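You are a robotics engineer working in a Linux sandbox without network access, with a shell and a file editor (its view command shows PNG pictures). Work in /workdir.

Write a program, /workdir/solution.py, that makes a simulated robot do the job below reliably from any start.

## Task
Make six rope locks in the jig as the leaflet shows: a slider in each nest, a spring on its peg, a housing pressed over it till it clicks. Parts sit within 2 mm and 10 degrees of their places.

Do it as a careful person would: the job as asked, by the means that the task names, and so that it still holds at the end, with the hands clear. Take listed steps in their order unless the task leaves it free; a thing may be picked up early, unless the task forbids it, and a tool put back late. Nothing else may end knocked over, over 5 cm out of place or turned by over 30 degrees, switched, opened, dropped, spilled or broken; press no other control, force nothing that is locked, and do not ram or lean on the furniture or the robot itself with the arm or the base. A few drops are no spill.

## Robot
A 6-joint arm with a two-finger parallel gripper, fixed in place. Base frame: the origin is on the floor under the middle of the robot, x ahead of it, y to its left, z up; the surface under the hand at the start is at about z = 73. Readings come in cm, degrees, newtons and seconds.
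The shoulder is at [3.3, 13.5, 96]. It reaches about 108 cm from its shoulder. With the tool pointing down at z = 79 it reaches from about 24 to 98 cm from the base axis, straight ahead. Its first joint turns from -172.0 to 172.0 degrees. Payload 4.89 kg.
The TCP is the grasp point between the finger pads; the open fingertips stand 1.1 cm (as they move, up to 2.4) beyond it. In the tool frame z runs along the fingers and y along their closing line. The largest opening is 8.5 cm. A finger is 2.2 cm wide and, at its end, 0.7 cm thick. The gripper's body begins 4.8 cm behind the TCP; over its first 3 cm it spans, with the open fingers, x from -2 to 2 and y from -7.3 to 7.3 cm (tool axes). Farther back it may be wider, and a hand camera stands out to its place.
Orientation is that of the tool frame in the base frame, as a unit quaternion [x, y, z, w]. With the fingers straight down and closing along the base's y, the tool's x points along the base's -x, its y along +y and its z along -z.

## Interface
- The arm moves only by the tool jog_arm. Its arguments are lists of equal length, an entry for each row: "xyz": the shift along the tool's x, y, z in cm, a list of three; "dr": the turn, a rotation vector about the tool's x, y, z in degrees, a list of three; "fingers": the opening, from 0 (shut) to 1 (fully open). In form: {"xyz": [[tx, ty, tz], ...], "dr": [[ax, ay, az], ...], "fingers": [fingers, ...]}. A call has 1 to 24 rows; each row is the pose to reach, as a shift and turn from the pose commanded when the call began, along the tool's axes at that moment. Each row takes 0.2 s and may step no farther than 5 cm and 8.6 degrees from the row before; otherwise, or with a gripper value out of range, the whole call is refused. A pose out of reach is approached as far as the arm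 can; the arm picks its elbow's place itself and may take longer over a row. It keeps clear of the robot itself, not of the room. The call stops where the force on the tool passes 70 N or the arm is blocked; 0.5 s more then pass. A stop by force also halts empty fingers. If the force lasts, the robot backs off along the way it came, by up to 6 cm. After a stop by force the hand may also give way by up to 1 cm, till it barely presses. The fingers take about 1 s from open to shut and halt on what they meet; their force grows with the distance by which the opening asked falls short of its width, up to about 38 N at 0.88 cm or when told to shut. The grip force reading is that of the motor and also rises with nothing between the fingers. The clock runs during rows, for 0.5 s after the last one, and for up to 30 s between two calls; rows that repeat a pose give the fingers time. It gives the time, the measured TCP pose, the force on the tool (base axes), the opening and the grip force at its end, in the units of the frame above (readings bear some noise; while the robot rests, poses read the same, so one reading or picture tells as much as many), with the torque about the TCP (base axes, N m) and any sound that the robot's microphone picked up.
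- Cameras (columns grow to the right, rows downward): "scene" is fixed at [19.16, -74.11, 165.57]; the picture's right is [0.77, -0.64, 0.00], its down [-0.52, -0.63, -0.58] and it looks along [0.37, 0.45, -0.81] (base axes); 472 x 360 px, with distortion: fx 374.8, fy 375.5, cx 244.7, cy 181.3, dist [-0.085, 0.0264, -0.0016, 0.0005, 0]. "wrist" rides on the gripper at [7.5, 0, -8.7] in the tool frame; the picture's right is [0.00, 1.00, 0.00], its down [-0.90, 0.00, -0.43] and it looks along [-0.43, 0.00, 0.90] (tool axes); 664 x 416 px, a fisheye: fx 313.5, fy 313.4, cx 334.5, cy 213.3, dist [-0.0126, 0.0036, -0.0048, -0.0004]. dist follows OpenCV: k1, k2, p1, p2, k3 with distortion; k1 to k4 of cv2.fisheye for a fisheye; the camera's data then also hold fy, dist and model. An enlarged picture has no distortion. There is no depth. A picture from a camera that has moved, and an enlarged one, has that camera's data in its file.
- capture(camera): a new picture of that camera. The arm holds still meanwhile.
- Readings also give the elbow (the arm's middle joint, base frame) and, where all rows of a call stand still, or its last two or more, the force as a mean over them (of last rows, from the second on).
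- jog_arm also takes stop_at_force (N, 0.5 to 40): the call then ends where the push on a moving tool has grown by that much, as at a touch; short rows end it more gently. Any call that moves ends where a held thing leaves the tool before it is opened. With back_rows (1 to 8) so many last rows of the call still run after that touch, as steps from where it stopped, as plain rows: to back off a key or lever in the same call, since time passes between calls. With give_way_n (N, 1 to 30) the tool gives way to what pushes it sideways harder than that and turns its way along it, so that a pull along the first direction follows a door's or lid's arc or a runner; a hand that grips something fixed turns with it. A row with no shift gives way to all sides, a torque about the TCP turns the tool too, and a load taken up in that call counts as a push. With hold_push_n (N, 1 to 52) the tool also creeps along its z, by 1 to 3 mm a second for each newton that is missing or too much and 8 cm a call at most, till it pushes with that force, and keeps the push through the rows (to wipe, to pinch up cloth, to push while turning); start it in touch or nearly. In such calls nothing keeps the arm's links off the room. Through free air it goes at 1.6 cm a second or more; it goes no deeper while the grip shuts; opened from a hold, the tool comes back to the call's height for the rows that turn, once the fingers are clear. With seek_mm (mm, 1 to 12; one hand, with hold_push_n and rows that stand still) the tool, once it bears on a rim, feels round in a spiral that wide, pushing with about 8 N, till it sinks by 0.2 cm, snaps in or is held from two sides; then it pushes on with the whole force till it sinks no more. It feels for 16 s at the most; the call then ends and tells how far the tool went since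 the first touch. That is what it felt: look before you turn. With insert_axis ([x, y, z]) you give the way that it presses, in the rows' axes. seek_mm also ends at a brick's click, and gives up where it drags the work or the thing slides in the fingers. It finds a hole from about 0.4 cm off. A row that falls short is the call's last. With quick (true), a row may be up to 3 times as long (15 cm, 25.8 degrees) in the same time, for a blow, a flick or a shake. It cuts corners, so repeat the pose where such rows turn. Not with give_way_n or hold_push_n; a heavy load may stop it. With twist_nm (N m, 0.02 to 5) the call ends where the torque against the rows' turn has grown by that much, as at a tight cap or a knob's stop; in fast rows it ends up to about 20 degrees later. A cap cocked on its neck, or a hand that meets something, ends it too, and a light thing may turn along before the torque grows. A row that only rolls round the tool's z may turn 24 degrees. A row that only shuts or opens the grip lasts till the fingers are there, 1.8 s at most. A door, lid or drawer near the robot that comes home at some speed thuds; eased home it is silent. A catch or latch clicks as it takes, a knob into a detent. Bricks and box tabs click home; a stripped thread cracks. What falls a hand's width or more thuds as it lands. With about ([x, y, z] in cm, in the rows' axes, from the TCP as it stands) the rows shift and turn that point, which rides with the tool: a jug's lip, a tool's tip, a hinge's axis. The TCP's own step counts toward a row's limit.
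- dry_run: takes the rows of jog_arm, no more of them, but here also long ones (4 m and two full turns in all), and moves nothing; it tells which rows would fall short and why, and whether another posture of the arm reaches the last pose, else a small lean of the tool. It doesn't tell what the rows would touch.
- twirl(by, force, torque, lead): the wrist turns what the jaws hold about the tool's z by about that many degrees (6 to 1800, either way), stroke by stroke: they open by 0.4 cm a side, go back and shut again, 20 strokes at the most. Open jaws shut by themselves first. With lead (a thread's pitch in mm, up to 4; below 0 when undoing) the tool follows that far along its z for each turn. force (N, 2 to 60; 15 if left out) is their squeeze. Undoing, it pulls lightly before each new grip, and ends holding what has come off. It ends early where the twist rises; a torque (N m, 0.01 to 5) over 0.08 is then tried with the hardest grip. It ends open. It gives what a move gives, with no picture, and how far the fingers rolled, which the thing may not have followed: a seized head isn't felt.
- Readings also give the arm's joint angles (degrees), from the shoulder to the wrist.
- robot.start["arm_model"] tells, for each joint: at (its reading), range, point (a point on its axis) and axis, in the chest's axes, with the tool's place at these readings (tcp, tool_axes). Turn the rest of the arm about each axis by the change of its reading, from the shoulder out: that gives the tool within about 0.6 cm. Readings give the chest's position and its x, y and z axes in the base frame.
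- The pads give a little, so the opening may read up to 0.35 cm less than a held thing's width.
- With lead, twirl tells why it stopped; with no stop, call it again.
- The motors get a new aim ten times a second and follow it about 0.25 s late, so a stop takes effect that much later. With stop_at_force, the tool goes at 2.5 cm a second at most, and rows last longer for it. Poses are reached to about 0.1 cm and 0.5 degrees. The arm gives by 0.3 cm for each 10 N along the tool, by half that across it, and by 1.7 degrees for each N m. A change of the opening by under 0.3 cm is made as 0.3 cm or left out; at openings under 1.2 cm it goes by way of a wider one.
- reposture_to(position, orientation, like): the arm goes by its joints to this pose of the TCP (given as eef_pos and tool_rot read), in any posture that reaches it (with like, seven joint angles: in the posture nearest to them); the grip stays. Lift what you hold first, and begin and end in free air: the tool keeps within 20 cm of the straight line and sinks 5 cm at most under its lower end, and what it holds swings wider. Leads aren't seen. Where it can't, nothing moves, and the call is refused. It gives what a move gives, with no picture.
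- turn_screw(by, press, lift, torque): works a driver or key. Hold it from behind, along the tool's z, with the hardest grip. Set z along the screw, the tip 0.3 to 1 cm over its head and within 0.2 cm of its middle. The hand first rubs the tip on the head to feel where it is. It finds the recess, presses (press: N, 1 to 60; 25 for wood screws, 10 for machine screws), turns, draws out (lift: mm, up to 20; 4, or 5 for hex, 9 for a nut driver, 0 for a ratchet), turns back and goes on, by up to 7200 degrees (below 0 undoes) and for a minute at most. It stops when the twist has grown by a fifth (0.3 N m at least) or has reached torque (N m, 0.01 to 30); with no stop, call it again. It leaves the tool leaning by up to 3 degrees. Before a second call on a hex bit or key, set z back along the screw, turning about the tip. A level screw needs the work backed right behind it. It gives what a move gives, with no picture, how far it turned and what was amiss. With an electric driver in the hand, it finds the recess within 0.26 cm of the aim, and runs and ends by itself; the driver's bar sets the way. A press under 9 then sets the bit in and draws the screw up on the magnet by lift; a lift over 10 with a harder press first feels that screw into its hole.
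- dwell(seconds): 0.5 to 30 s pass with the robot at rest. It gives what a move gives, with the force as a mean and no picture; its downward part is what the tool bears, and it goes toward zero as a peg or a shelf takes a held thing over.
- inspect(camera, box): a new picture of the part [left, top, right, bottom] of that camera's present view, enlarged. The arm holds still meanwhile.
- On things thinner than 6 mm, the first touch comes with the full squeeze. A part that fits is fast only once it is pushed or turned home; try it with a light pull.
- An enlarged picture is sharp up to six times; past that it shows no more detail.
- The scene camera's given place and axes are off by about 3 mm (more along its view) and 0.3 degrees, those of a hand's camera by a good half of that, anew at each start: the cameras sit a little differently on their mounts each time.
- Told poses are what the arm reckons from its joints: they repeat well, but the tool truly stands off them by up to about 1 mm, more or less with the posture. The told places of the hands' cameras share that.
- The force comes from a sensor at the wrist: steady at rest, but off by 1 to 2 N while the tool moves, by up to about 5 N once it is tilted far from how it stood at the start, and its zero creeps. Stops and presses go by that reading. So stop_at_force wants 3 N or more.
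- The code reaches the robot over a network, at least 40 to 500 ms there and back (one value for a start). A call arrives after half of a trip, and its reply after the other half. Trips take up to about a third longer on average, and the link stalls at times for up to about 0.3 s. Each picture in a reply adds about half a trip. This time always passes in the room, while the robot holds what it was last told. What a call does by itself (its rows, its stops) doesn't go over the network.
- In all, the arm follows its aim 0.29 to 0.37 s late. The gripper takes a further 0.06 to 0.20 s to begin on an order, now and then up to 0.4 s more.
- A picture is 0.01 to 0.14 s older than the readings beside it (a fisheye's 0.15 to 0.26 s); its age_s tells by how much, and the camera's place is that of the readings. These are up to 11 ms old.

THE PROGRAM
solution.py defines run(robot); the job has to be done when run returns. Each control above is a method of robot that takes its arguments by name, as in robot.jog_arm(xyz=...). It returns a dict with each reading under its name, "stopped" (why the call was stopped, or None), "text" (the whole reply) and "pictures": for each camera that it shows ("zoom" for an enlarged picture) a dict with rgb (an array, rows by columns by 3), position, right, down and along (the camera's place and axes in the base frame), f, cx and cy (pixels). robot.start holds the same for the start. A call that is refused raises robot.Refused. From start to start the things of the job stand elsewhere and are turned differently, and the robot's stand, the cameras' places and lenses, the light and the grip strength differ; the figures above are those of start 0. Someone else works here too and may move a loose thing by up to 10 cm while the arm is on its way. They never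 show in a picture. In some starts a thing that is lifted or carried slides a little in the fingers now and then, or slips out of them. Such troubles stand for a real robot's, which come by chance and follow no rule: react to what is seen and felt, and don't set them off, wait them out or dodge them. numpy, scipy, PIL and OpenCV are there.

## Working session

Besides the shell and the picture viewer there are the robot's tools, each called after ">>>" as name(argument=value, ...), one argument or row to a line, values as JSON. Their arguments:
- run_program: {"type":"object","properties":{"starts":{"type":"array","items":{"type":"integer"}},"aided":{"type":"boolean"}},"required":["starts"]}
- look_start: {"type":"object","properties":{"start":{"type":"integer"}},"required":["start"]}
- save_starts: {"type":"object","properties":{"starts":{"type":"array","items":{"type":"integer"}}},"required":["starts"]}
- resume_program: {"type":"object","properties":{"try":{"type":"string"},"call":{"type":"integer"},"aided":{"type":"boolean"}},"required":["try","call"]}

Start 0 reads:
t: 0.0
eef_pos: [51.33, 22.53, 99.08]
tool_rot: [0.0, 1.0, 0.0, 0.0]
contact_force: [0.0, 0.0, 0.0]
torque: [0.0, 0.0, 0.0]
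grip_width: 8.53
grip_force: 0.1
joint angles: [11.1, 3.6, 0.0, 109.1, 112.7, 90.0, 11.1]
elbow: [8.49, 1.2, 138.4]
chest position: [-0.01, -0.0, 96.02]
chest axes: [[1.0, -0.0002, 0.0], [0.0002, 1.0, 0.0], [0.0, 0.0, 1.0]]
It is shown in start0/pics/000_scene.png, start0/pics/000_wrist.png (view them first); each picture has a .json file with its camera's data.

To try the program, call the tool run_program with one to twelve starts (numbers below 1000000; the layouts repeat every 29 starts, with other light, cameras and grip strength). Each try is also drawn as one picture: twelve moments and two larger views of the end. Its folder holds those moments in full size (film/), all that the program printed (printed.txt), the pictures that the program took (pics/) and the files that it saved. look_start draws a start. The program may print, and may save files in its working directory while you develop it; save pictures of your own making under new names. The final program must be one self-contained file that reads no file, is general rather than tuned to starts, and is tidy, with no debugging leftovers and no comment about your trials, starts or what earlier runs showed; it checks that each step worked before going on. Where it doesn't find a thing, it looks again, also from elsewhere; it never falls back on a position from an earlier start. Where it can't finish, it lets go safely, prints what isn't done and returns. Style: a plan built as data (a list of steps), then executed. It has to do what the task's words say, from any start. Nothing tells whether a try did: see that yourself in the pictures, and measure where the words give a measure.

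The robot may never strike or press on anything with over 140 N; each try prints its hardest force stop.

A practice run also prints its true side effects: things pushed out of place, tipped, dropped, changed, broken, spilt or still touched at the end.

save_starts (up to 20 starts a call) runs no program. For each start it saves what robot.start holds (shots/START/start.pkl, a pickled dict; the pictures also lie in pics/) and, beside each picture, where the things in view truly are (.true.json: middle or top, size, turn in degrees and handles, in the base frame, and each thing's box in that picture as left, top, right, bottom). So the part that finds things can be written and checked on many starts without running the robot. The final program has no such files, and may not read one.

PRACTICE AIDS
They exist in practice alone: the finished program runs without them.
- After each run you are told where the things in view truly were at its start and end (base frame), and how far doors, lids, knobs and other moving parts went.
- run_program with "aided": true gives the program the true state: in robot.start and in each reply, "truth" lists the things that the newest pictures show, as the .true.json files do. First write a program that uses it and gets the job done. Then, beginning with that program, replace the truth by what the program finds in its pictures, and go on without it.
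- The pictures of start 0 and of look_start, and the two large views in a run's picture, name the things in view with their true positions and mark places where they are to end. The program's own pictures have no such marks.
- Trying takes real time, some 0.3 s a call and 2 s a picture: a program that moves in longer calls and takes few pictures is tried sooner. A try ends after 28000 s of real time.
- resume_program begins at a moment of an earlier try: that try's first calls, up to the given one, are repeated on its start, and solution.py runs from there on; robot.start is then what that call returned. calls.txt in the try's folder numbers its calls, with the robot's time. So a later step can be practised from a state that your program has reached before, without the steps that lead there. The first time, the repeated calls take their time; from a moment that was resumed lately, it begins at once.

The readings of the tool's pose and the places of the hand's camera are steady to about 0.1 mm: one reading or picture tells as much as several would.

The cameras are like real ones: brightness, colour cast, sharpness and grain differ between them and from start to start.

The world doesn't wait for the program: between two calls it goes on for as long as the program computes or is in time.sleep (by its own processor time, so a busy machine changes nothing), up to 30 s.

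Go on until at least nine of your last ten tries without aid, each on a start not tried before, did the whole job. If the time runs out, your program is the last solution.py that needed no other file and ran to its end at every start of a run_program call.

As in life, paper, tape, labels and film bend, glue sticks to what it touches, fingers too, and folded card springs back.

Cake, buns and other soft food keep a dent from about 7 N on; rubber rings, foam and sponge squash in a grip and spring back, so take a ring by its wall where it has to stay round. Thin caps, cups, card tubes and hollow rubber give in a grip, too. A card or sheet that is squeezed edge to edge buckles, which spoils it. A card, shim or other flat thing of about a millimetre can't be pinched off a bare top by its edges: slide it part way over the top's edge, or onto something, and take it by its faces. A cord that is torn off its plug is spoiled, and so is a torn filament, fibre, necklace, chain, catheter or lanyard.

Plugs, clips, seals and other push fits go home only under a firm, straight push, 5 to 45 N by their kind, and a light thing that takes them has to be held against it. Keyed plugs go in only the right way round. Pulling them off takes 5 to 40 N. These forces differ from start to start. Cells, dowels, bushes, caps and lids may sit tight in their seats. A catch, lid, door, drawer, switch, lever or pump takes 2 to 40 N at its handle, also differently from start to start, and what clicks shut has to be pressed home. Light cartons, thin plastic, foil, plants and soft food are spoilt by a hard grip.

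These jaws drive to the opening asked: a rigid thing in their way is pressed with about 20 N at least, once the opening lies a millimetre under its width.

```bash
cd /workdir; ls -laR . | head -50; cat start0/pics/*.json; nproc; free -g; python3 -c "import cv2, scipy, numpy; print(cv2.__version__, scipy.__version__, numpy.__version__)"
```

```text
.:
total 16
drwxr-xr-x  4 agent agent 4096 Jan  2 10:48 .
drwxr-xr-x 22 root  root  4096 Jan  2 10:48 ..
drwxr-xr-x  2 agent agent 4096 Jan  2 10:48 pics
drwxr-xr-x  3 agent agent 4096 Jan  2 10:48 start0

./pics:
total 8
drwxr-xr-x 2 agent agent 4096 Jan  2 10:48 .
drwxr-xr-x 4 agent agent 4096 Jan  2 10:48 ..

./start0:
total 12
drwxr-xr-x 3 agent agent 4096 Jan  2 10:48 .
drwxr-xr-x 4 agent agent 4096 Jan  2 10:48 ..
drwxr-xr-x 2 agent agent 4096 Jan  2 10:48 pics

./start0/pics:
total 684
drwxr-xr-x 2 agent agent   4096 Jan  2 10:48 .
drwxr-xr-x 3 agent agent   4096 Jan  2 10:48 ..
-rw-r--r-- 1 agent agent    274 Jan  1  1970 000_scene.json
-rw-r--r-- 1 agent agent 275012 Jan  1  1970 000_scene.png
-rw-r--r-- 1 agent agent    272 Jan  1  1970 000_wrist.json
-rw-r--r-- 1 agent agent 403207 Jan  1  1970 000_wrist.png
{"position": [19.16, -74.11, 165.57], "right": [0.7716, -0.6362, 0.0], "down": [-0.5177, -0.6278, -0.5812], "along": [0.3698, 0.4485, -0.8137], "f": 374.8, "cx": 244.7, "cy": 181.3, "fy": 375.5, "dist": [-0.085, 0.0264, -0.0016, 0.0005, 0], "model": "radial", "age_s": 0.04}{"position": [43.83, 22.41, 107.77], "right": [0.0015, 1.0, 0.0002], "down": [0.9021, -0.0015, 0.4316], "along": [0.4316, -0.0005, -0.9021], "f": 313.5, "cx": 334.5, "cy": 213.3, "fy": 313.4, "dist": [-0.0126, 0.0036, -0.0048, -0.0004], "model": "fisheye", "age_s": 0.194}2
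               total        used        free      shared  buff/cache   available
Mem:               3           0           3           0           0           3
Swap:              0           0           0
4.12.0 1.16.1 2.3.5
```

View /workdir/start0/pics/000_scene.png

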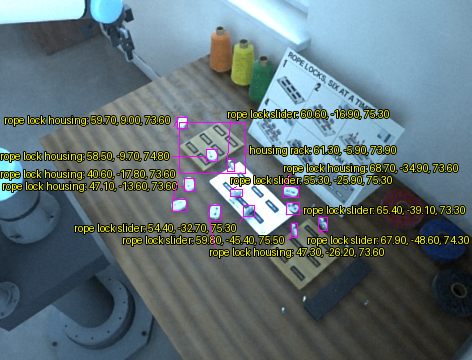

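View /workdir/start0/pics/000_wrist.png

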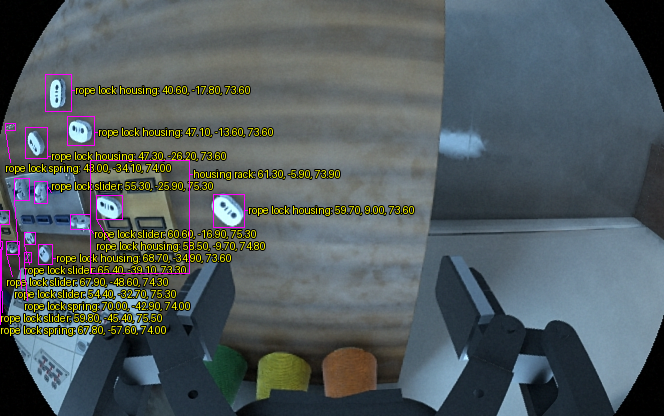

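>>> save_starts(
  starts=[0,1,2,3,4,5,6,7,8,9,10,11,12,13,14,15,16,17,18,19],
)

```text
shots/0: start.pkl, pics/000_scene.true.json, pics/000_wrist.true.json
shots/1: start.pkl, pics/000_scene.true.json, pics/000_wrist.true.json
shots/2: start.pkl, pics/000_scene.true.json, pics/000_wrist.true.json
shots/3: start.pkl, pics/000_scene.true.json, pics/000_wrist.true.json
shots/4: start.pkl, pics/000_scene.true.json, pics/000_wrist.true.json
shots/5: start.pkl, pics/000_scene.true.json, pics/000_wrist.true.json
shots/6: start.pkl, pics/000_scene.true.json, pics/000_wrist.true.json
shots/7: start.pkl, pics/000_scene.true.json, pics/000_wrist.true.json
shots/8: start.pkl, pics/000_scene.true.json, pics/000_wrist.true.json
shots/9: start.pkl, pics/000_scene.true.json, pics/000_wrist.true.json
shots/10: start.pkl, pics/000_scene.true.json, pics/000_wrist.true.json
shots/11: start.pkl, pics/000_scene.true.json, pics/000_wrist.true.json
shots/12: start.pkl, pics/000_scene.true.json, pics/000_wrist.true.json
shots/13: start.pkl, pics/000_scene.true.json, pics/000_wrist.true.json
shots/14: start.pkl, pics/000_scene.true.json, pics/000_wrist.true.json
shots/15: start.pkl, pics/000_scene.true.json, pics/000_wrist.true.json
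shots/16: start.pkl, pics/000_scene.true.json, pics/000_wrist.true.json
shots/17: start.pkl, pics/000_scene.true.json, pics/000_wrist.true.json
shots/18: start.pkl, pics/000_scene.true.json, pics/000_wrist.true.json
shots/19: start.pkl, pics/000_scene.true.json, pics/000_wrist.true.json
```

```bash
cd /workdir; ls -R shots | head -30; ls pics | head
```

```text
shots:
0
1
10
11
12
13
14
15
16
17
18
19
2
3
4
5
6
7
8
9

shots/0:
pics
start.pkl

shots/0/pics:
000_scene.json
000_scene.png
000_scene.true.json
```

```bash
cd /workdir; cat shots/0/pics/000_scene.true.json; echo; python3 -c "
import pickle
d=pickle.load(open('shots/0/start.pkl','rb'))
for k,v in d.items():
    if k=='pictures':
        for c,p in v.items(): print(c,{a:(b if a!='rgb' else b.shape) for a,b in p.items()})
    else: print(k,v)
"
python3 -c "
import cv2
im=cv2.imread('/workdir/shots/0/pics/000_scene.png'); cv2.imwrite('/tmp/a.png',cv2.resize(im,None,fx=3,fy=3,interpolation=cv2.INTER_CUBIC))"
```

```text
{"time_s": 0.0, "things": [{"name": "rope lock slider", "centre": [65.4, -39.1, 73.3], "size": [3.6, 0.7, 2.6], "yaw": -71.0, "tilt": 90, "foot_top_z": [73.0, 73.7], "box": [286, 202, 299, 214]}, {"name": "rope lock spring", "centre": [43.0, -34.1, 74.0], "size": [0.6, 0.6, 2.1], "yaw": 56.0, "tilt": 0, "foot_top_z": [73.0, 75.1]}, {"name": "rope lock slider", "centre": [67.9, -48.6, 74.3], "size": [3.6, 0.7, 2.6], "yaw": -104.0, "tilt": 0, "foot_top_z": [73.0, 75.6], "box": [318, 217, 327, 230]}, {"name": "rope lock slider", "centre": [55.3, -25.9, 75.3], "size": [3.6, 0.7, 2.6], "yaw": -32.0, "tilt": 0, "foot_top_z": [74.0, 76.6], "box": [230, 189, 242, 196]}, {"name": "rope lock slider", "centre": [54.4, -32.7, 75.3], "size": [3.6, 0.7, 2.6], "yaw": 2.0, "tilt": 0, "foot_top_z": [74.0, 76.6], "box":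 [243, 205, 254, 216]}, {"name": "rope lock slider", "centre": [60.6, -16.9, 75.3], "size": [3.6, 0.7, 2.6], "yaw": -102.0, "tilt": 0, "foot_top_z": [74.0, 76.6], "box": [227, 159, 234, 171]}, {"name": "rope lock spring", "centre": [70.0, -42.9, 74.0], "size": [0.6, 0.6, 2.1], "yaw": 85.0, "tilt": 0, "foot_top_z": [73.0, 75.1]}, {"name": "rope lock slider", "centre": [59.8, -45.4, 75.5], "size": [3.6, 0.7, 2.6], "yaw": 61.0, "tilt": 0, "foot_top_z": [74.2, 76.8], "box": [291, 223, 297, 237]}, {"name": "rope lock spring", "centre": [67.8, -57.6, 74.0], "size": [0.6, 0.6, 2.1], "yaw": -40.0, "tilt": 0, "foot_top_z": [73.0, 75.1]}, {"name": "rope lock housing", "centre": [58.5, -9.7, 74.8], "size": [4.2, 1.1, 2.8], "yaw": 71.0, "tilt": 90, "foot_top_z": [74.2, 75.3], "box": [206, 149, 217, 161]}, {"name": "rope lock housing", "centre": [47.1, -13.6, 73.6], "size": [4.2, 1.1, 2.8], "yaw": 71.0, "tilt": 90, "foot_top_z": [73.0, 74.1], "box": [184, 178, 194, 191]}, {"name": "rope lock housing", "centre": [40.6, -17.8, 73.6], "size": [4.2, 1.1, 2.8], "yaw": -11.0, "tilt": 90, "foot_top_z": [73.0, 74.1], "box": [172, 199, 186, 211]}, {"name": "rope lock housing", "centre": [68.7, -34.9, 73.6], "size": [4.2, 1.1, 2.8], "yaw": 121.0, "tilt": 90, "foot_top_z": [73.0, 74.1], "box": [283, 186, 298, 197]}, {"name": "rope lock housing", "centre": [59.7, 9.0, 73.6], "size": [4.2, 1.1, 2.8], "yaw": 39.0, "tilt": 90, "foot_top_z": [73.0, 74.1], "box": [177, 117, 187, 128]}, {"name": "rope lock housing", "centre": [47.3, -26.2, 73.6], "size": [4.2, 1.1, 2.8], "yaw": -141.0, "tilt": 90, "foot_top_z": [73.0, 74.1], "box": [209, 205, 220, 220]}, {"name": "housing rack", "centre": [61.3, -5.9, 73.9], "size": [13.2, 16.4, 1.8], "yaw": -89.0, "tilt": 0, "foot_top_z": [73.0, 74.8], "box": [179, 122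, 245, 173]}]}
stopped None
text t: 0.0
eef_pos: [51.33, 22.53, 99.08]
tool_rot: [0.0, 1.0, 0.0, 0.0]
contact_force: [0.0, 0.0, 0.0]
torque: [0.0, 0.0, 0.0]
grip_width: 8.53
grip_force: 0.1
joint angles: [11.1, 3.6, 0.0, 109.1, 112.7, 90.0, 11.1]
elbow: [8.49, 1.2, 138.4]
chest position: [-0.01, -0.0, 96.02]
chest axes: [[1.0, -0.0002, 0.0], [0.0002, 1.0, 0.0], [0.0, 0.0, 1.0]]
t 0.0
eef_pos [51.33, 22.53, 99.08]
tool_rot [0.0, 1.0, 0.0, 0.0]
contact_force [0.0, 0.0, 0.0]
torque [0.0, 0.0, 0.0]
grip_width 8.53
grip_force 0.1
joint angles [11.1, 3.6, 0.0, 109.1, 112.7, 90.0, 11.1]
elbow [8.49, 1.2, 138.4]
chest position [-0.01, -0.0, 96.02]
chest axes [[1.0, -0.0002, 0.0], [0.0002, 1.0, 0.0], [0.0, 0.0, 1.0]]
scene {'position': array([ 19.16, -74.11, 165.57]), 'right': array([ 0.7716, -0.6362,  0.    ]), 'down': array([-0.5177, -0.6278, -0.5812]), 'along': array([ 0.3698,  0.4485, -0.8137]), 'f': 374.8, 'cx': 244.7, 'cy': 181.3, 'fy': 375.5, 'dist': array([-0.085 ,  0.0264, -0.0016,  0.0005,  0.    ]), 'model': 'radial', 'age_s': 0.04, 'rgb': (360, 472, 3)}
wrist {'position': array([ 43.83,  22.41, 107.77]), 'right': array([1.5e-03, 1.0e+00, 2.0e-04]), 'down': array([ 0.9021, -0.0015,  0.4316]), 'along': array([ 4.316e-01, -5.000e-04, -9.021e-01]), 'f': 313.5, 'cx': 334.5, 'cy': 213.3, 'fy': 313.4, 'dist': array([-0.0126,  0.0036, -0.0048, -0.0004]), 'model': 'fisheye', 'age_s': 0.194, 'rgb': (416, 664, 3)}
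arm_model {'at': [11.09, 3.56, 0.0, 109.13, 112.7, 90.01, 11.12], 'range': [[-170.0, 170.0], [-95.0, 112.0], [0.0, 0.0], [2.0, 164.0], [-66.0, 273.0], [-170.0, 170.0], [-175.0, 175.0]], 'point': [[6.0, 0.0, 0.0], [3.34, 13.54, 0.0], [3.34, 13.54, 0.0], [8.46, 1.2, 42.42], [43.95, 8.15, 27.3], [41.5, 20.62, 27.3], [51.32, 22.54, 17.3]], 'axis': [[0.0, 0.0, 1.0], [-0.1924, 0.9813, 0.0], [0.0, 0.0, 0.0], [-0.1924, 0.9813, 0.0], [0.1924, -0.9813, 0.0], [-0.9813, -0.1924, -0.0001], [0.0002, -0.0001, -1.0]], 'slides': [False, False, False, False, False, False, False], 'tcp': [51.32, 22.54, 3.09], 'tool_axes': [[-1.0, 0.0005, -0.0002], [0.0005, 1.0, -0.0001], [0.0002, -0.0001, -1.0]]}
```

View /tmp/a.png

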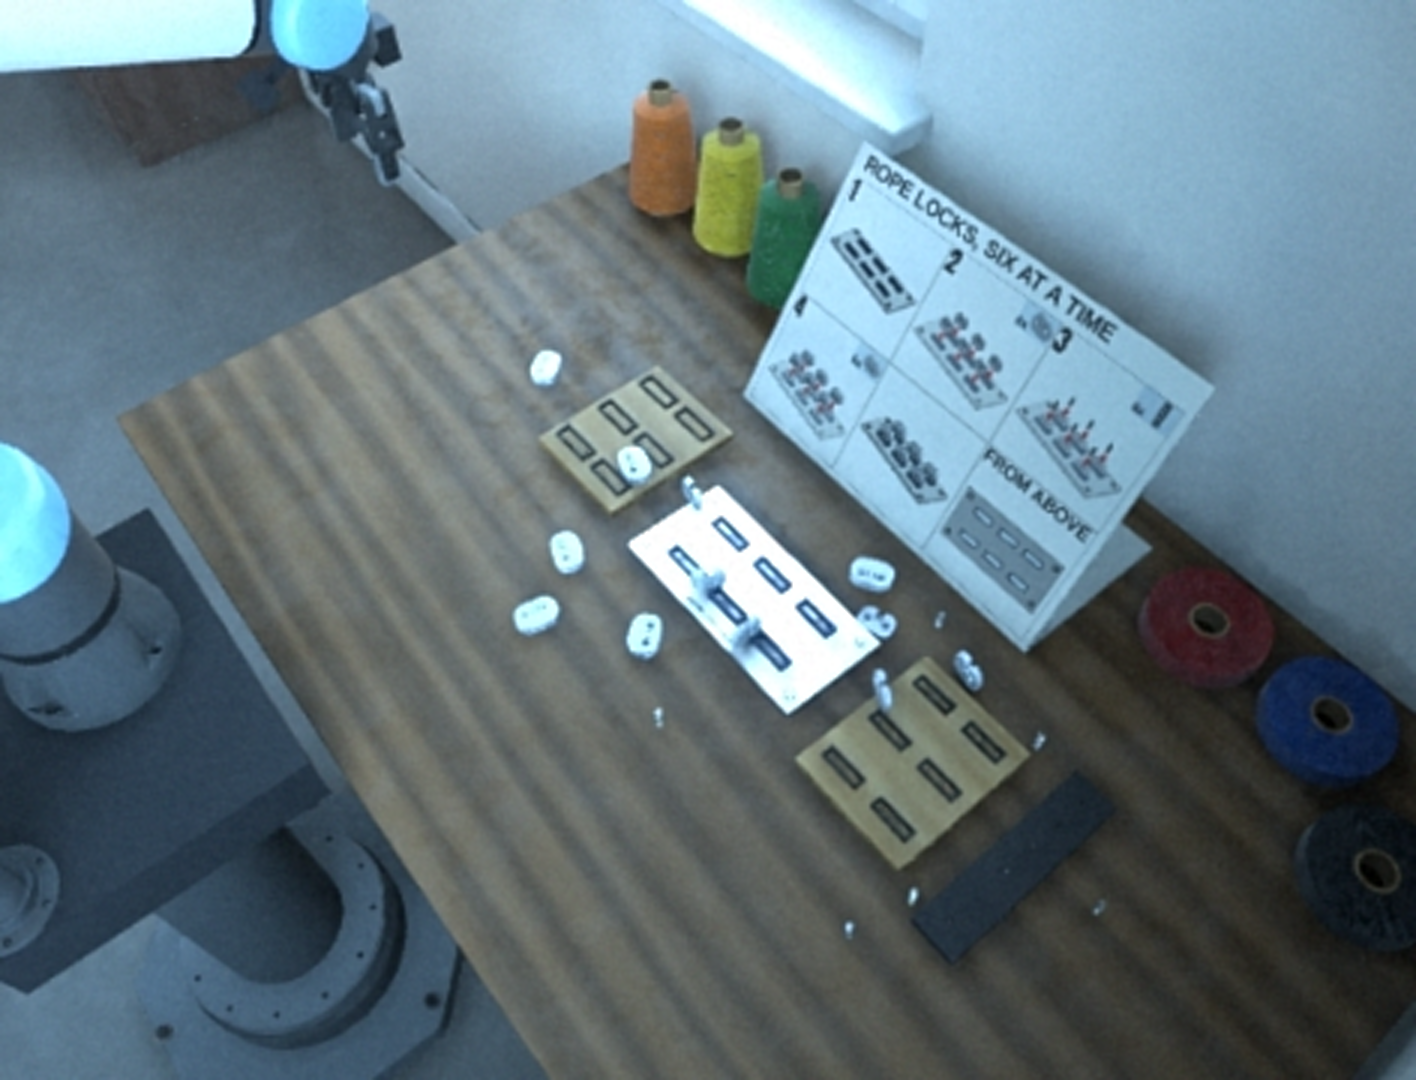

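```bash
cd /workdir; python3 -c "
import cv2, numpy as np
for g in range(2):
    ims=[cv2.imread(f'shots/{i}/pics/000_scene.png') for i in range(g*9+1,g*9+10)]
    ims=[cv2.resize(i,(630,480),interpolation=cv2.INTER_CUBIC) for i in ims]
    cv2.imwrite(f'/tmp/m{g}.png',np.vstack([np.hstack(ims[r*3:r*3+3]) for r in range(3)]))
"
python3 - <<'E'
import json
for s in range(0,6):
    print('start',s)
    d=json.load(open(f'/workdir/shots/{s}/pics/000_scene.true.json'))
    for t in sorted(d['things'],key=lambda t:t['name']):
        print('  ',{k:v for k,v in t.items() if k!='box'})
E
```

```text
start 0
   {'name': 'housing rack', 'centre': [61.3, -5.9, 73.9], 'size': [13.2, 16.4, 1.8], 'yaw': -89.0, 'tilt': 0, 'foot_top_z': [73.0, 74.8]}
   {'name': 'rope lock housing', 'centre': [58.5, -9.7, 74.8], 'size': [4.2, 1.1, 2.8], 'yaw': 71.0, 'tilt': 90, 'foot_top_z': [74.2, 75.3]}
   {'name': 'rope lock housing', 'centre': [47.1, -13.6, 73.6], 'size': [4.2, 1.1, 2.8], 'yaw': 71.0, 'tilt': 90, 'foot_top_z': [73.0, 74.1]}
   {'name': 'rope lock housing', 'centre': [40.6, -17.8, 73.6], 'size': [4.2, 1.1, 2.8], 'yaw': -11.0, 'tilt': 90, 'foot_top_z': [73.0, 74.1]}
   {'name': 'rope lock housing', 'centre': [68.7, -34.9, 73.6], 'size': [4.2, 1.1, 2.8], 'yaw': 121.0, 'tilt': 90, 'foot_top_z': [73.0, 74.1]}
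   {'name': 'rope lock housing', 'centre': [59.7, 9.0, 73.6], 'size': [4.2, 1.1, 2.8], 'yaw': 39.0, 'tilt': 90, 'foot_top_z': [73.0, 74.1]}
   {'name': 'rope lock housing', 'centre': [47.3, -26.2, 73.6], 'size': [4.2, 1.1, 2.8], 'yaw': -141.0, 'tilt': 90, 'foot_top_z': [73.0, 74.1]}
   {'name': 'rope lock slider', 'centre': [65.4, -39.1, 73.3], 'size': [3.6, 0.7, 2.6], 'yaw': -71.0, 'tilt': 90, 'foot_top_z': [73.0, 73.7]}
   {'name': 'rope lock slider', 'centre': [67.9, -48.6, 74.3], 'size': [3.6, 0.7, 2.6], 'yaw': -104.0, 'tilt': 0, 'foot_top_z': [73.0, 75.6]}
   {'name': 'rope lock slider', 'centre': [55.3, -25.9, 75.3], 'size': [3.6, 0.7, 2.6], 'yaw': -32.0, 'tilt': 0, 'foot_top_z': [74.0, 76.6]}
   {'name': 'rope lock slider', 'centre': [54.4, -32.7, 75.3], 'size': [3.6, 0.7, 2.6], 'yaw': 2.0, 'tilt': 0, 'foot_top_z': [74.0, 76.6]}
   {'name': 'rope lock slider', 'centre': [60.6, -16.9, 75.3], 'size': [3.6, 0.7, 2.6], 'yaw': -102.0, 'tilt': 0, 'foot_top_z': [74.0, 76.6]}
   {'name': 'rope lock slider', 'centre': [59.8, -45.4, 75.5], 'size': [3.6, 0.7, 2.6], 'yaw': 61.0, 'tilt': 0, 'foot_top_z': [74.2, 76.8]}
   {'name': 'rope lock spring', 'centre': [43.0, -34.1, 74.0], 'size': [0.6, 0.6, 2.1], 'yaw': 56.0, 'tilt': 0, 'foot_top_z': [73.0, 75.1]}
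   {'name': 'rope lock spring', 'centre': [70.0, -42.9, 74.0], 'size': [0.6, 0.6, 2.1], 'yaw': 85.0, 'tilt': 0, 'foot_top_z': [73.0, 75.1]}
   {'name': 'rope lock spring', 'centre': [67.8, -57.6, 74.0], 'size': [0.6, 0.6, 2.1], 'yaw': -40.0, 'tilt': 0, 'foot_top_z': [73.0, 75.1]}
start 1
   {'name': 'rope lock housing', 'centre': [48.5, -30.1, 73.6], 'size': [4.2, 1.1, 2.8], 'yaw': 25.0, 'tilt': 90, 'foot_top_z': [73.0, 74.1]}
   {'name': 'rope lock housing', 'centre': [68.3, 2.4, 73.6], 'size': [4.2, 1.1, 2.8], 'yaw': -92.0, 'tilt': 90, 'foot_top_z': [73.0, 74.1]}
   {'name': 'rope lock housing', 'centre': [63.2, 9.9, 73.6], 'size': [4.2, 1.1, 2.8], 'yaw': -90.0, 'tilt': 90, 'foot_top_z': [73.0, 74.1]}
   {'name': 'rope lock housing', 'centre': [72.5, -18.2, 73.6], 'size': [4.2, 1.1, 2.8], 'yaw': -145.0, 'tilt': 90, 'foot_top_z': [73.0, 74.1]}
   {'name': 'rope lock slider', 'centre': [63.2, -25.2, 75.3], 'size': [3.6, 0.7, 2.6], 'yaw': -122.0, 'tilt': 0, 'foot_top_z': [74.0, 76.6]}
   {'name': 'rope lock slider', 'centre': [46.9, -55.8, 74.3], 'size': [3.6, 0.7, 2.6], 'yaw': 7.0, 'tilt': 0, 'foot_top_z': [73.0, 75.6]}
   {'name': 'rope lock slider', 'centre': [74.8, -33.8, 74.3], 'size': [3.6, 0.7, 2.6], 'yaw': -58.0, 'tilt': 0, 'foot_top_z': [73.0, 75.6]}
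   {'name': 'rope lock slider', 'centre': [60.8, -32.4, 75.3], 'size': [3.6, 0.7, 2.6], 'yaw': -178.0, 'tilt': 0, 'foot_top_z': [74.0, 76.6]}
   {'name': 'rope lock slider', 'centre': [50.3, -52.3, 74.3], 'size': [3.6, 0.7, 2.6], 'yaw': -40.0, 'tilt': 0, 'foot_top_z': [73.0, 75.6]}
   {'name': 'rope lock slider', 'centre': [60.4, -56.4, 75.5], 'size': [3.6, 0.7, 2.6], 'yaw': 94.0, 'tilt': 0, 'foot_top_z': [74.2, 76.8]}
   {'name': 'rope lock spring', 'centre': [57.2, -66.7, 74.0], 'size': [0.6, 0.6, 2.1], 'yaw': 71.0, 'tilt': 0, 'foot_top_z': [73.0, 75.1]}
   {'name': 'rope lock spring', 'centre': [77.8, -67.2, 74.0], 'size': [0.6, 0.6, 2.1], 'yaw': -71.0, 'tilt': 0, 'foot_top_z': [73.0, 75.1]}
   {'name': 'rope lock spring', 'centre': [53.5, -37.0, 74.0], 'size': [0.6, 0.6, 2.1], 'yaw': -157.0, 'tilt': 0, 'foot_top_z': [73.0, 75.1]}
   {'name': 'rope lock spring', 'centre': [61.6, -68.9, 74.0], 'size': [0.6, 0.6, 2.1], 'yaw': 174.0, 'tilt': 0, 'foot_top_z': [73.0, 75.1]}
   {'name': 'rope lock spring', 'centre': [61.8, -29.3, 75.0], 'size': [0.6, 0.6, 2.1], 'yaw': 81.0, 'tilt': 0, 'foot_top_z': [74.0, 76.1]}
   {'name': 'rope lock spring', 'centre': [78.8, -57.5, 74.0], 'size': [0.6, 0.6, 2.1], 'yaw': -148.0, 'tilt': 0, 'foot_top_z': [73.0, 75.1]}
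start 2
   {'name': 'housing rack', 'centre': [68.0, -6.5, 73.9], 'size': [13.2, 16.4, 1.8], 'yaw': -90.0, 'tilt': 0, 'foot_top_z': [73.0, 74.8]}
   {'name': 'rope lock housing', 'centre': [59.8, 9.3, 73.6], 'size': [4.2, 1.1, 2.8], 'yaw': 135.0, 'tilt': 90, 'foot_top_z': [73.0, 74.1]}
   {'name': 'rope lock housing', 'centre': [54.9, -20.9, 73.6], 'size': [4.2, 1.1, 2.8], 'yaw': 104.0, 'tilt': 90, 'foot_top_z': [73.0, 74.1]}
   {'name': 'rope lock housing', 'centre': [67.5, -22.5, 74.6], 'size': [4.2, 1.1, 2.8], 'yaw': 88.0, 'tilt': 90, 'foot_top_z': [74.0, 75.1]}
   {'name': 'rope lock housing', 'centre': [54.4, -14.2, 73.6], 'size': [4.2, 1.1, 2.8], 'yaw': 139.0, 'tilt': 90, 'foot_top_z': [73.0, 74.1]}
   {'name': 'rope lock housing', 'centre': [55.7, -29.7, 73.6], 'size': [4.2, 1.1, 2.8], 'yaw': -95.0, 'tilt': 90, 'foot_top_z': [73.0, 74.1]}
   {'name': 'rope lock housing', 'centre': [73.3, 8.1, 73.6], 'size': [4.2, 1.1, 2.8], 'yaw': 110.0, 'tilt': 90, 'foot_top_z': [73.0, 74.1]}
   {'name': 'rope lock leaflet', 'centre': [90.9, -30.3, 86.3], 'size': [42.0, 19.3, 26.5], 'yaw': -85.0, 'tilt': 0, 'foot_top_z': [73.0, 99.5]}
   {'name': 'rope lock slider', 'centre': [60.1, -22.8, 73.3], 'size': [3.6, 0.7, 2.6], 'yaw': -14.0, 'tilt': 90, 'foot_top_z': [73.0, 73.7]}
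   {'name': 'rope lock slider', 'centre': [54.9, -59.1, 74.3], 'size': [3.6, 0.7, 2.6], 'yaw': 60.0, 'tilt': 0, 'foot_top_z': [73.0, 75.6]}
   {'name': 'rope lock slider', 'centre': [60.3, -26.5, 74.3], 'size': [3.6, 0.7, 2.6], 'yaw': 1.0, 'tilt': 0, 'foot_top_z': [73.0, 75.6]}
   {'name': 'rope lock slider', 'centre': [54.6, -72.1, 74.3], 'size': [3.6, 0.7, 2.6], 'yaw': 15.0, 'tilt': 0, 'foot_top_z': [73.0, 75.6]}
   {'name': 'rope lock slider', 'centre': [68.1, -42.6, 73.6], 'size': [3.6, 0.7, 2.6], 'yaw': 3.0, 'tilt': 75, 'foot_top_z': [73.0, 74.3]}
   {'name': 'rope lock slider', 'centre': [50.8, -61.3, 74.3], 'size': [3.6, 0.7, 2.6], 'yaw': 95.0, 'tilt': 0, 'foot_top_z': [73.0, 75.6]}
   {'name': 'slider rack', 'centre': [66.9, -50.6, 73.9], 'size': [13.2, 16.4, 1.8], 'yaw': -85.0, 'tilt': 0, 'foot_top_z': [73.0, 74.8]}
start 3
   {'name': 'rope lock housing', 'centre': [44.2, 18.9, 73.6], 'size': [4.2, 1.1, 2.8], 'yaw': 97.0, 'tilt': 90, 'foot_top_z': [73.0, 74.1]}
   {'name': 'rope lock housing', 'centre': [70.0, 12.8, 73.6], 'size': [4.2, 1.1, 2.8], 'yaw': -47.0, 'tilt': 90, 'foot_top_z': [73.0, 74.1]}
   {'name': 'rope lock housing', 'centre': [82.7, 31.2, 73.6], 'size': [4.2, 1.1, 2.8], 'yaw': 100.0, 'tilt': 90, 'foot_top_z': [73.0, 74.1]}
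   {'name': 'rope lock housing', 'centre': [41.4, 37.5, 73.6], 'size': [4.2, 1.1, 2.8], 'yaw': -67.0, 'tilt': 90, 'foot_top_z': [73.0, 74.1]}
   {'name': 'rope lock housing', 'centre': [78.7, 26.7, 74.3], 'size': [4.2, 1.1, 2.8], 'yaw': 101.0, 'tilt': 110, 'foot_top_z': [72.8, 75.8]}
   {'name': 'rope lock housing', 'centre': [63.8, 32.5, 74.6], 'size': [4.2, 1.1, 2.8], 'yaw': -38.0, 'tilt': 90, 'foot_top_z': [74.0, 75.1]}
   {'name': 'rope lock slider', 'centre': [109.1, 1.8, 74.3], 'size': [3.6, 0.7, 2.6], 'yaw': 110.0, 'tilt': 0, 'foot_top_z': [73.0, 75.6]}
   {'name': 'rope lock slider', 'centre': [66.1, 14.9, 74.3], 'size': [3.6, 0.7, 2.6], 'yaw': -135.0, 'tilt': 0, 'foot_top_z': [73.0, 75.6]}
   {'name': 'rope lock slider', 'centre': [72.9, 40.6, 74.3], 'size': [3.6, 0.7, 2.6], 'yaw': 103.0, 'tilt': 0, 'foot_top_z': [73.0, 75.6]}
   {'name': 'rope lock slider', 'centre': [68.9, 6.6, 74.3], 'size': [3.6, 0.7, 2.6], 'yaw': -119.0, 'tilt': 0, 'foot_top_z': [73.0, 75.6]}
   {'name': 'rope lock slider', 'centre': [109.9, 6.8, 74.3], 'size': [3.6, 0.7, 2.6], 'yaw': -98.0, 'tilt': 0, 'foot_top_z': [73.0, 75.6]}
   {'name': 'rope lock slider', 'centre': [90.4, 2.6, 75.5], 'size': [3.6, 0.7, 2.6], 'yaw': 152.0, 'tilt': 0, 'foot_top_z': [74.2, 76.8]}
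   {'name': 'rope lock spring', 'centre': [74.5, 21.6, 75.0], 'size': [0.6, 0.6, 2.1], 'yaw': -80.0, 'tilt': 0, 'foot_top_z': [74.0, 76.1]}
start 4
   {'name': 'rope lock housing', 'centre': [58.3, -31.1, 74.6], 'size': [4.2, 1.1, 2.8], 'yaw': -133.0, 'tilt': 90, 'foot_top_z': [74.0, 75.1]}
   {'name': 'rope lock housing', 'centre': [45.7, -28.3, 73.6], 'size': [4.2, 1.1, 2.8], 'yaw': 149.0, 'tilt': 90, 'foot_top_z': [73.0, 74.1]}
   {'name': 'rope lock housing', 'centre': [38.8, -19.9, 73.6], 'size': [4.2, 1.1, 2.8], 'yaw': -144.0, 'tilt': 90, 'foot_top_z': [73.0, 74.1]}
   {'name': 'rope lock housing', 'centre': [58.1, -37.5, 74.6], 'size': [4.2, 1.1, 2.8], 'yaw': -127.0, 'tilt': 90, 'foot_top_z': [74.0, 75.1]}
   {'name': 'rope lock slider', 'centre': [47.1, -50.7, 74.3], 'size': [3.6, 0.7, 2.6], 'yaw': -96.0, 'tilt': 0, 'foot_top_z': [73.0, 75.6]}
   {'name': 'rope lock slider', 'centre': [46.1, -61.9, 74.3], 'size': [3.6, 0.7, 2.6], 'yaw': 40.0, 'tilt': 0, 'foot_top_z': [73.0, 75.6]}
   {'name': 'rope lock slider', 'centre': [66.6, -47.5, 74.3], 'size': [3.6, 0.7, 2.6], 'yaw': 83.0, 'tilt': 0, 'foot_top_z': [73.0, 75.6]}
   {'name': 'rope lock slider', 'centre': [67.4, -39.3, 74.3], 'size': [3.6, 0.7, 2.6], 'yaw': 160.0, 'tilt': 0, 'foot_top_z': [73.0, 75.6]}
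   {'name': 'rope lock slider', 'centre': [59.1, -43.8, 75.3], 'size': [3.6, 0.7, 2.6], 'yaw': -20.0, 'tilt': 0, 'foot_top_z': [74.0, 76.6]}
   {'name': 'rope lock slider', 'centre': [75.3, -57.0, 74.3], 'size': [3.6, 0.7, 2.6], 'yaw': 178.0, 'tilt': 0, 'foot_top_z': [73.0, 75.6]}
   {'name': 'rope lock spring', 'centre': [73.6, -63.5, 74.0], 'size': [0.6, 0.6, 2.1], 'yaw': 108.0, 'tilt': 0, 'foot_top_z': [73.0, 75.1]}
   {'name': 'rope lock spring', 'centre': [47.2, -73.2, 74.0], 'size': [0.6, 0.6, 2.1], 'yaw': 65.0, 'tilt': 0, 'foot_top_z': [73.0, 75.1]}
   {'name': 'rope lock spring', 'centre': [66.6, -65.5, 74.0], 'size': [0.6, 0.6, 2.1], 'yaw': 156.0, 'tilt': 0, 'foot_top_z': [73.0, 75.1]}
   {'name': 'rope lock spring', 'centre': [43.9, -55.0, 74.0], 'size': [0.6, 0.6, 2.1], 'yaw': -78.0, 'tilt': 0, 'foot_top_z': [73.0, 75.1]}
   {'name': 'rope lock spring', 'centre': [71.6, -63.8, 74.0], 'size': [0.6, 0.6, 2.1], 'yaw': 31.0, 'tilt': 0, 'foot_top_z': [73.0, 75.1]}
   {'name': 'rope lock spring', 'centre': [42.0, -73.9, 74.0], 'size': [0.6, 0.6, 2.1], 'yaw': 43.0, 'tilt': 0, 'foot_top_z': [73.0, 75.1]}
start 5
   {'name': 'housing rack', 'centre': [63.0, -6.5, 73.9], 'size': [13.2, 16.4, 1.8], 'yaw': -90.0, 'tilt': 0, 'foot_top_z': [73.0, 74.8]}
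   {'name': 'rope lock housing', 'centre': [44.7, -21.3, 73.6], 'size': [4.2, 1.1, 2.8], 'yaw': -80.0, 'tilt': 90, 'foot_top_z': [73.0, 74.1]}
   {'name': 'rope lock housing', 'centre': [43.7, -0.5, 73.6], 'size': [4.2, 1.1, 2.8], 'yaw': -136.0, 'tilt': 90, 'foot_top_z': [73.0, 74.1]}
   {'name': 'rope lock housing', 'centre': [59.8, 4.5, 73.6], 'size': [4.2, 1.1, 2.8], 'yaw': 25.0, 'tilt': 90, 'foot_top_z': [73.0, 74.1]}
   {'name': 'rope lock housing', 'centre': [75.9, -33.5, 73.6], 'size': [4.2, 1.1, 2.8], 'yaw': 47.0, 'tilt': 90, 'foot_top_z': [73.0, 74.1]}
   {'name': 'rope lock housing', 'centre': [62.4, -20.2, 74.6], 'size': [4.2, 1.1, 2.8], 'yaw': -83.0, 'tilt': 90, 'foot_top_z': [74.0, 75.1]}
   {'name': 'rope lock housing', 'centre': [45.1, -11.6, 73.6], 'size': [4.2, 1.1, 2.8], 'yaw': -8.0, 'tilt': 90, 'foot_top_z': [73.0, 74.1]}
   {'name': 'rope lock slider', 'centre': [51.8, -25.0, 74.3], 'size': [3.6, 0.7, 2.6], 'yaw': 113.0, 'tilt': 0, 'foot_top_z': [73.0, 75.6]}
   {'name': 'rope lock slider', 'centre': [70.5, -35.0, 73.3], 'size': [3.6, 0.7, 2.6], 'yaw': -116.0, 'tilt': 90, 'foot_top_z': [73.0, 73.7]}
   {'name': 'rope lock slider', 'centre': [79.2, -69.6, 74.3], 'size': [3.6, 0.7, 2.6], 'yaw': 98.0, 'tilt': 0, 'foot_top_z': [73.0, 75.6]}
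   {'name': 'rope lock slider', 'centre': [46.3, -28.4, 74.3], 'size': [3.6, 0.7, 2.6], 'yaw': -13.0, 'tilt': 0, 'foot_top_z': [73.0, 75.6]}
   {'name': 'rope lock slider', 'centre': [75.3, -41.1, 74.3], 'size': [3.6, 0.7, 2.6], 'yaw': 160.0, 'tilt': 0, 'foot_top_z': [73.0, 75.6]}
   {'name': 'rope lock slider', 'centre': [78.1, -53.5, 74.3], 'size': [3.6, 0.7, 2.6], 'yaw': -35.0, 'tilt': 0, 'foot_top_z': [73.0, 75.6]}
   {'name': 'rope lock spring', 'centre': [55.2, -60.6, 74.0], 'size': [0.6, 0.6, 2.1], 'yaw': 91.0, 'tilt': 0, 'foot_top_z': [73.0, 75.1]}
   {'name': 'rope lock spring', 'centre': [50.5, -67.9, 74.0], 'size': [0.6, 0.6, 2.1], 'yaw': 42.0, 'tilt': 0, 'foot_top_z': [73.0, 75.1]}
   {'name': 'slider rack', 'centre': [63.0, -51.5, 73.9], 'size': [13.2, 16.4, 1.8], 'yaw': -90.0, 'tilt': 0, 'foot_top_z': [73.0, 74.8]}
```

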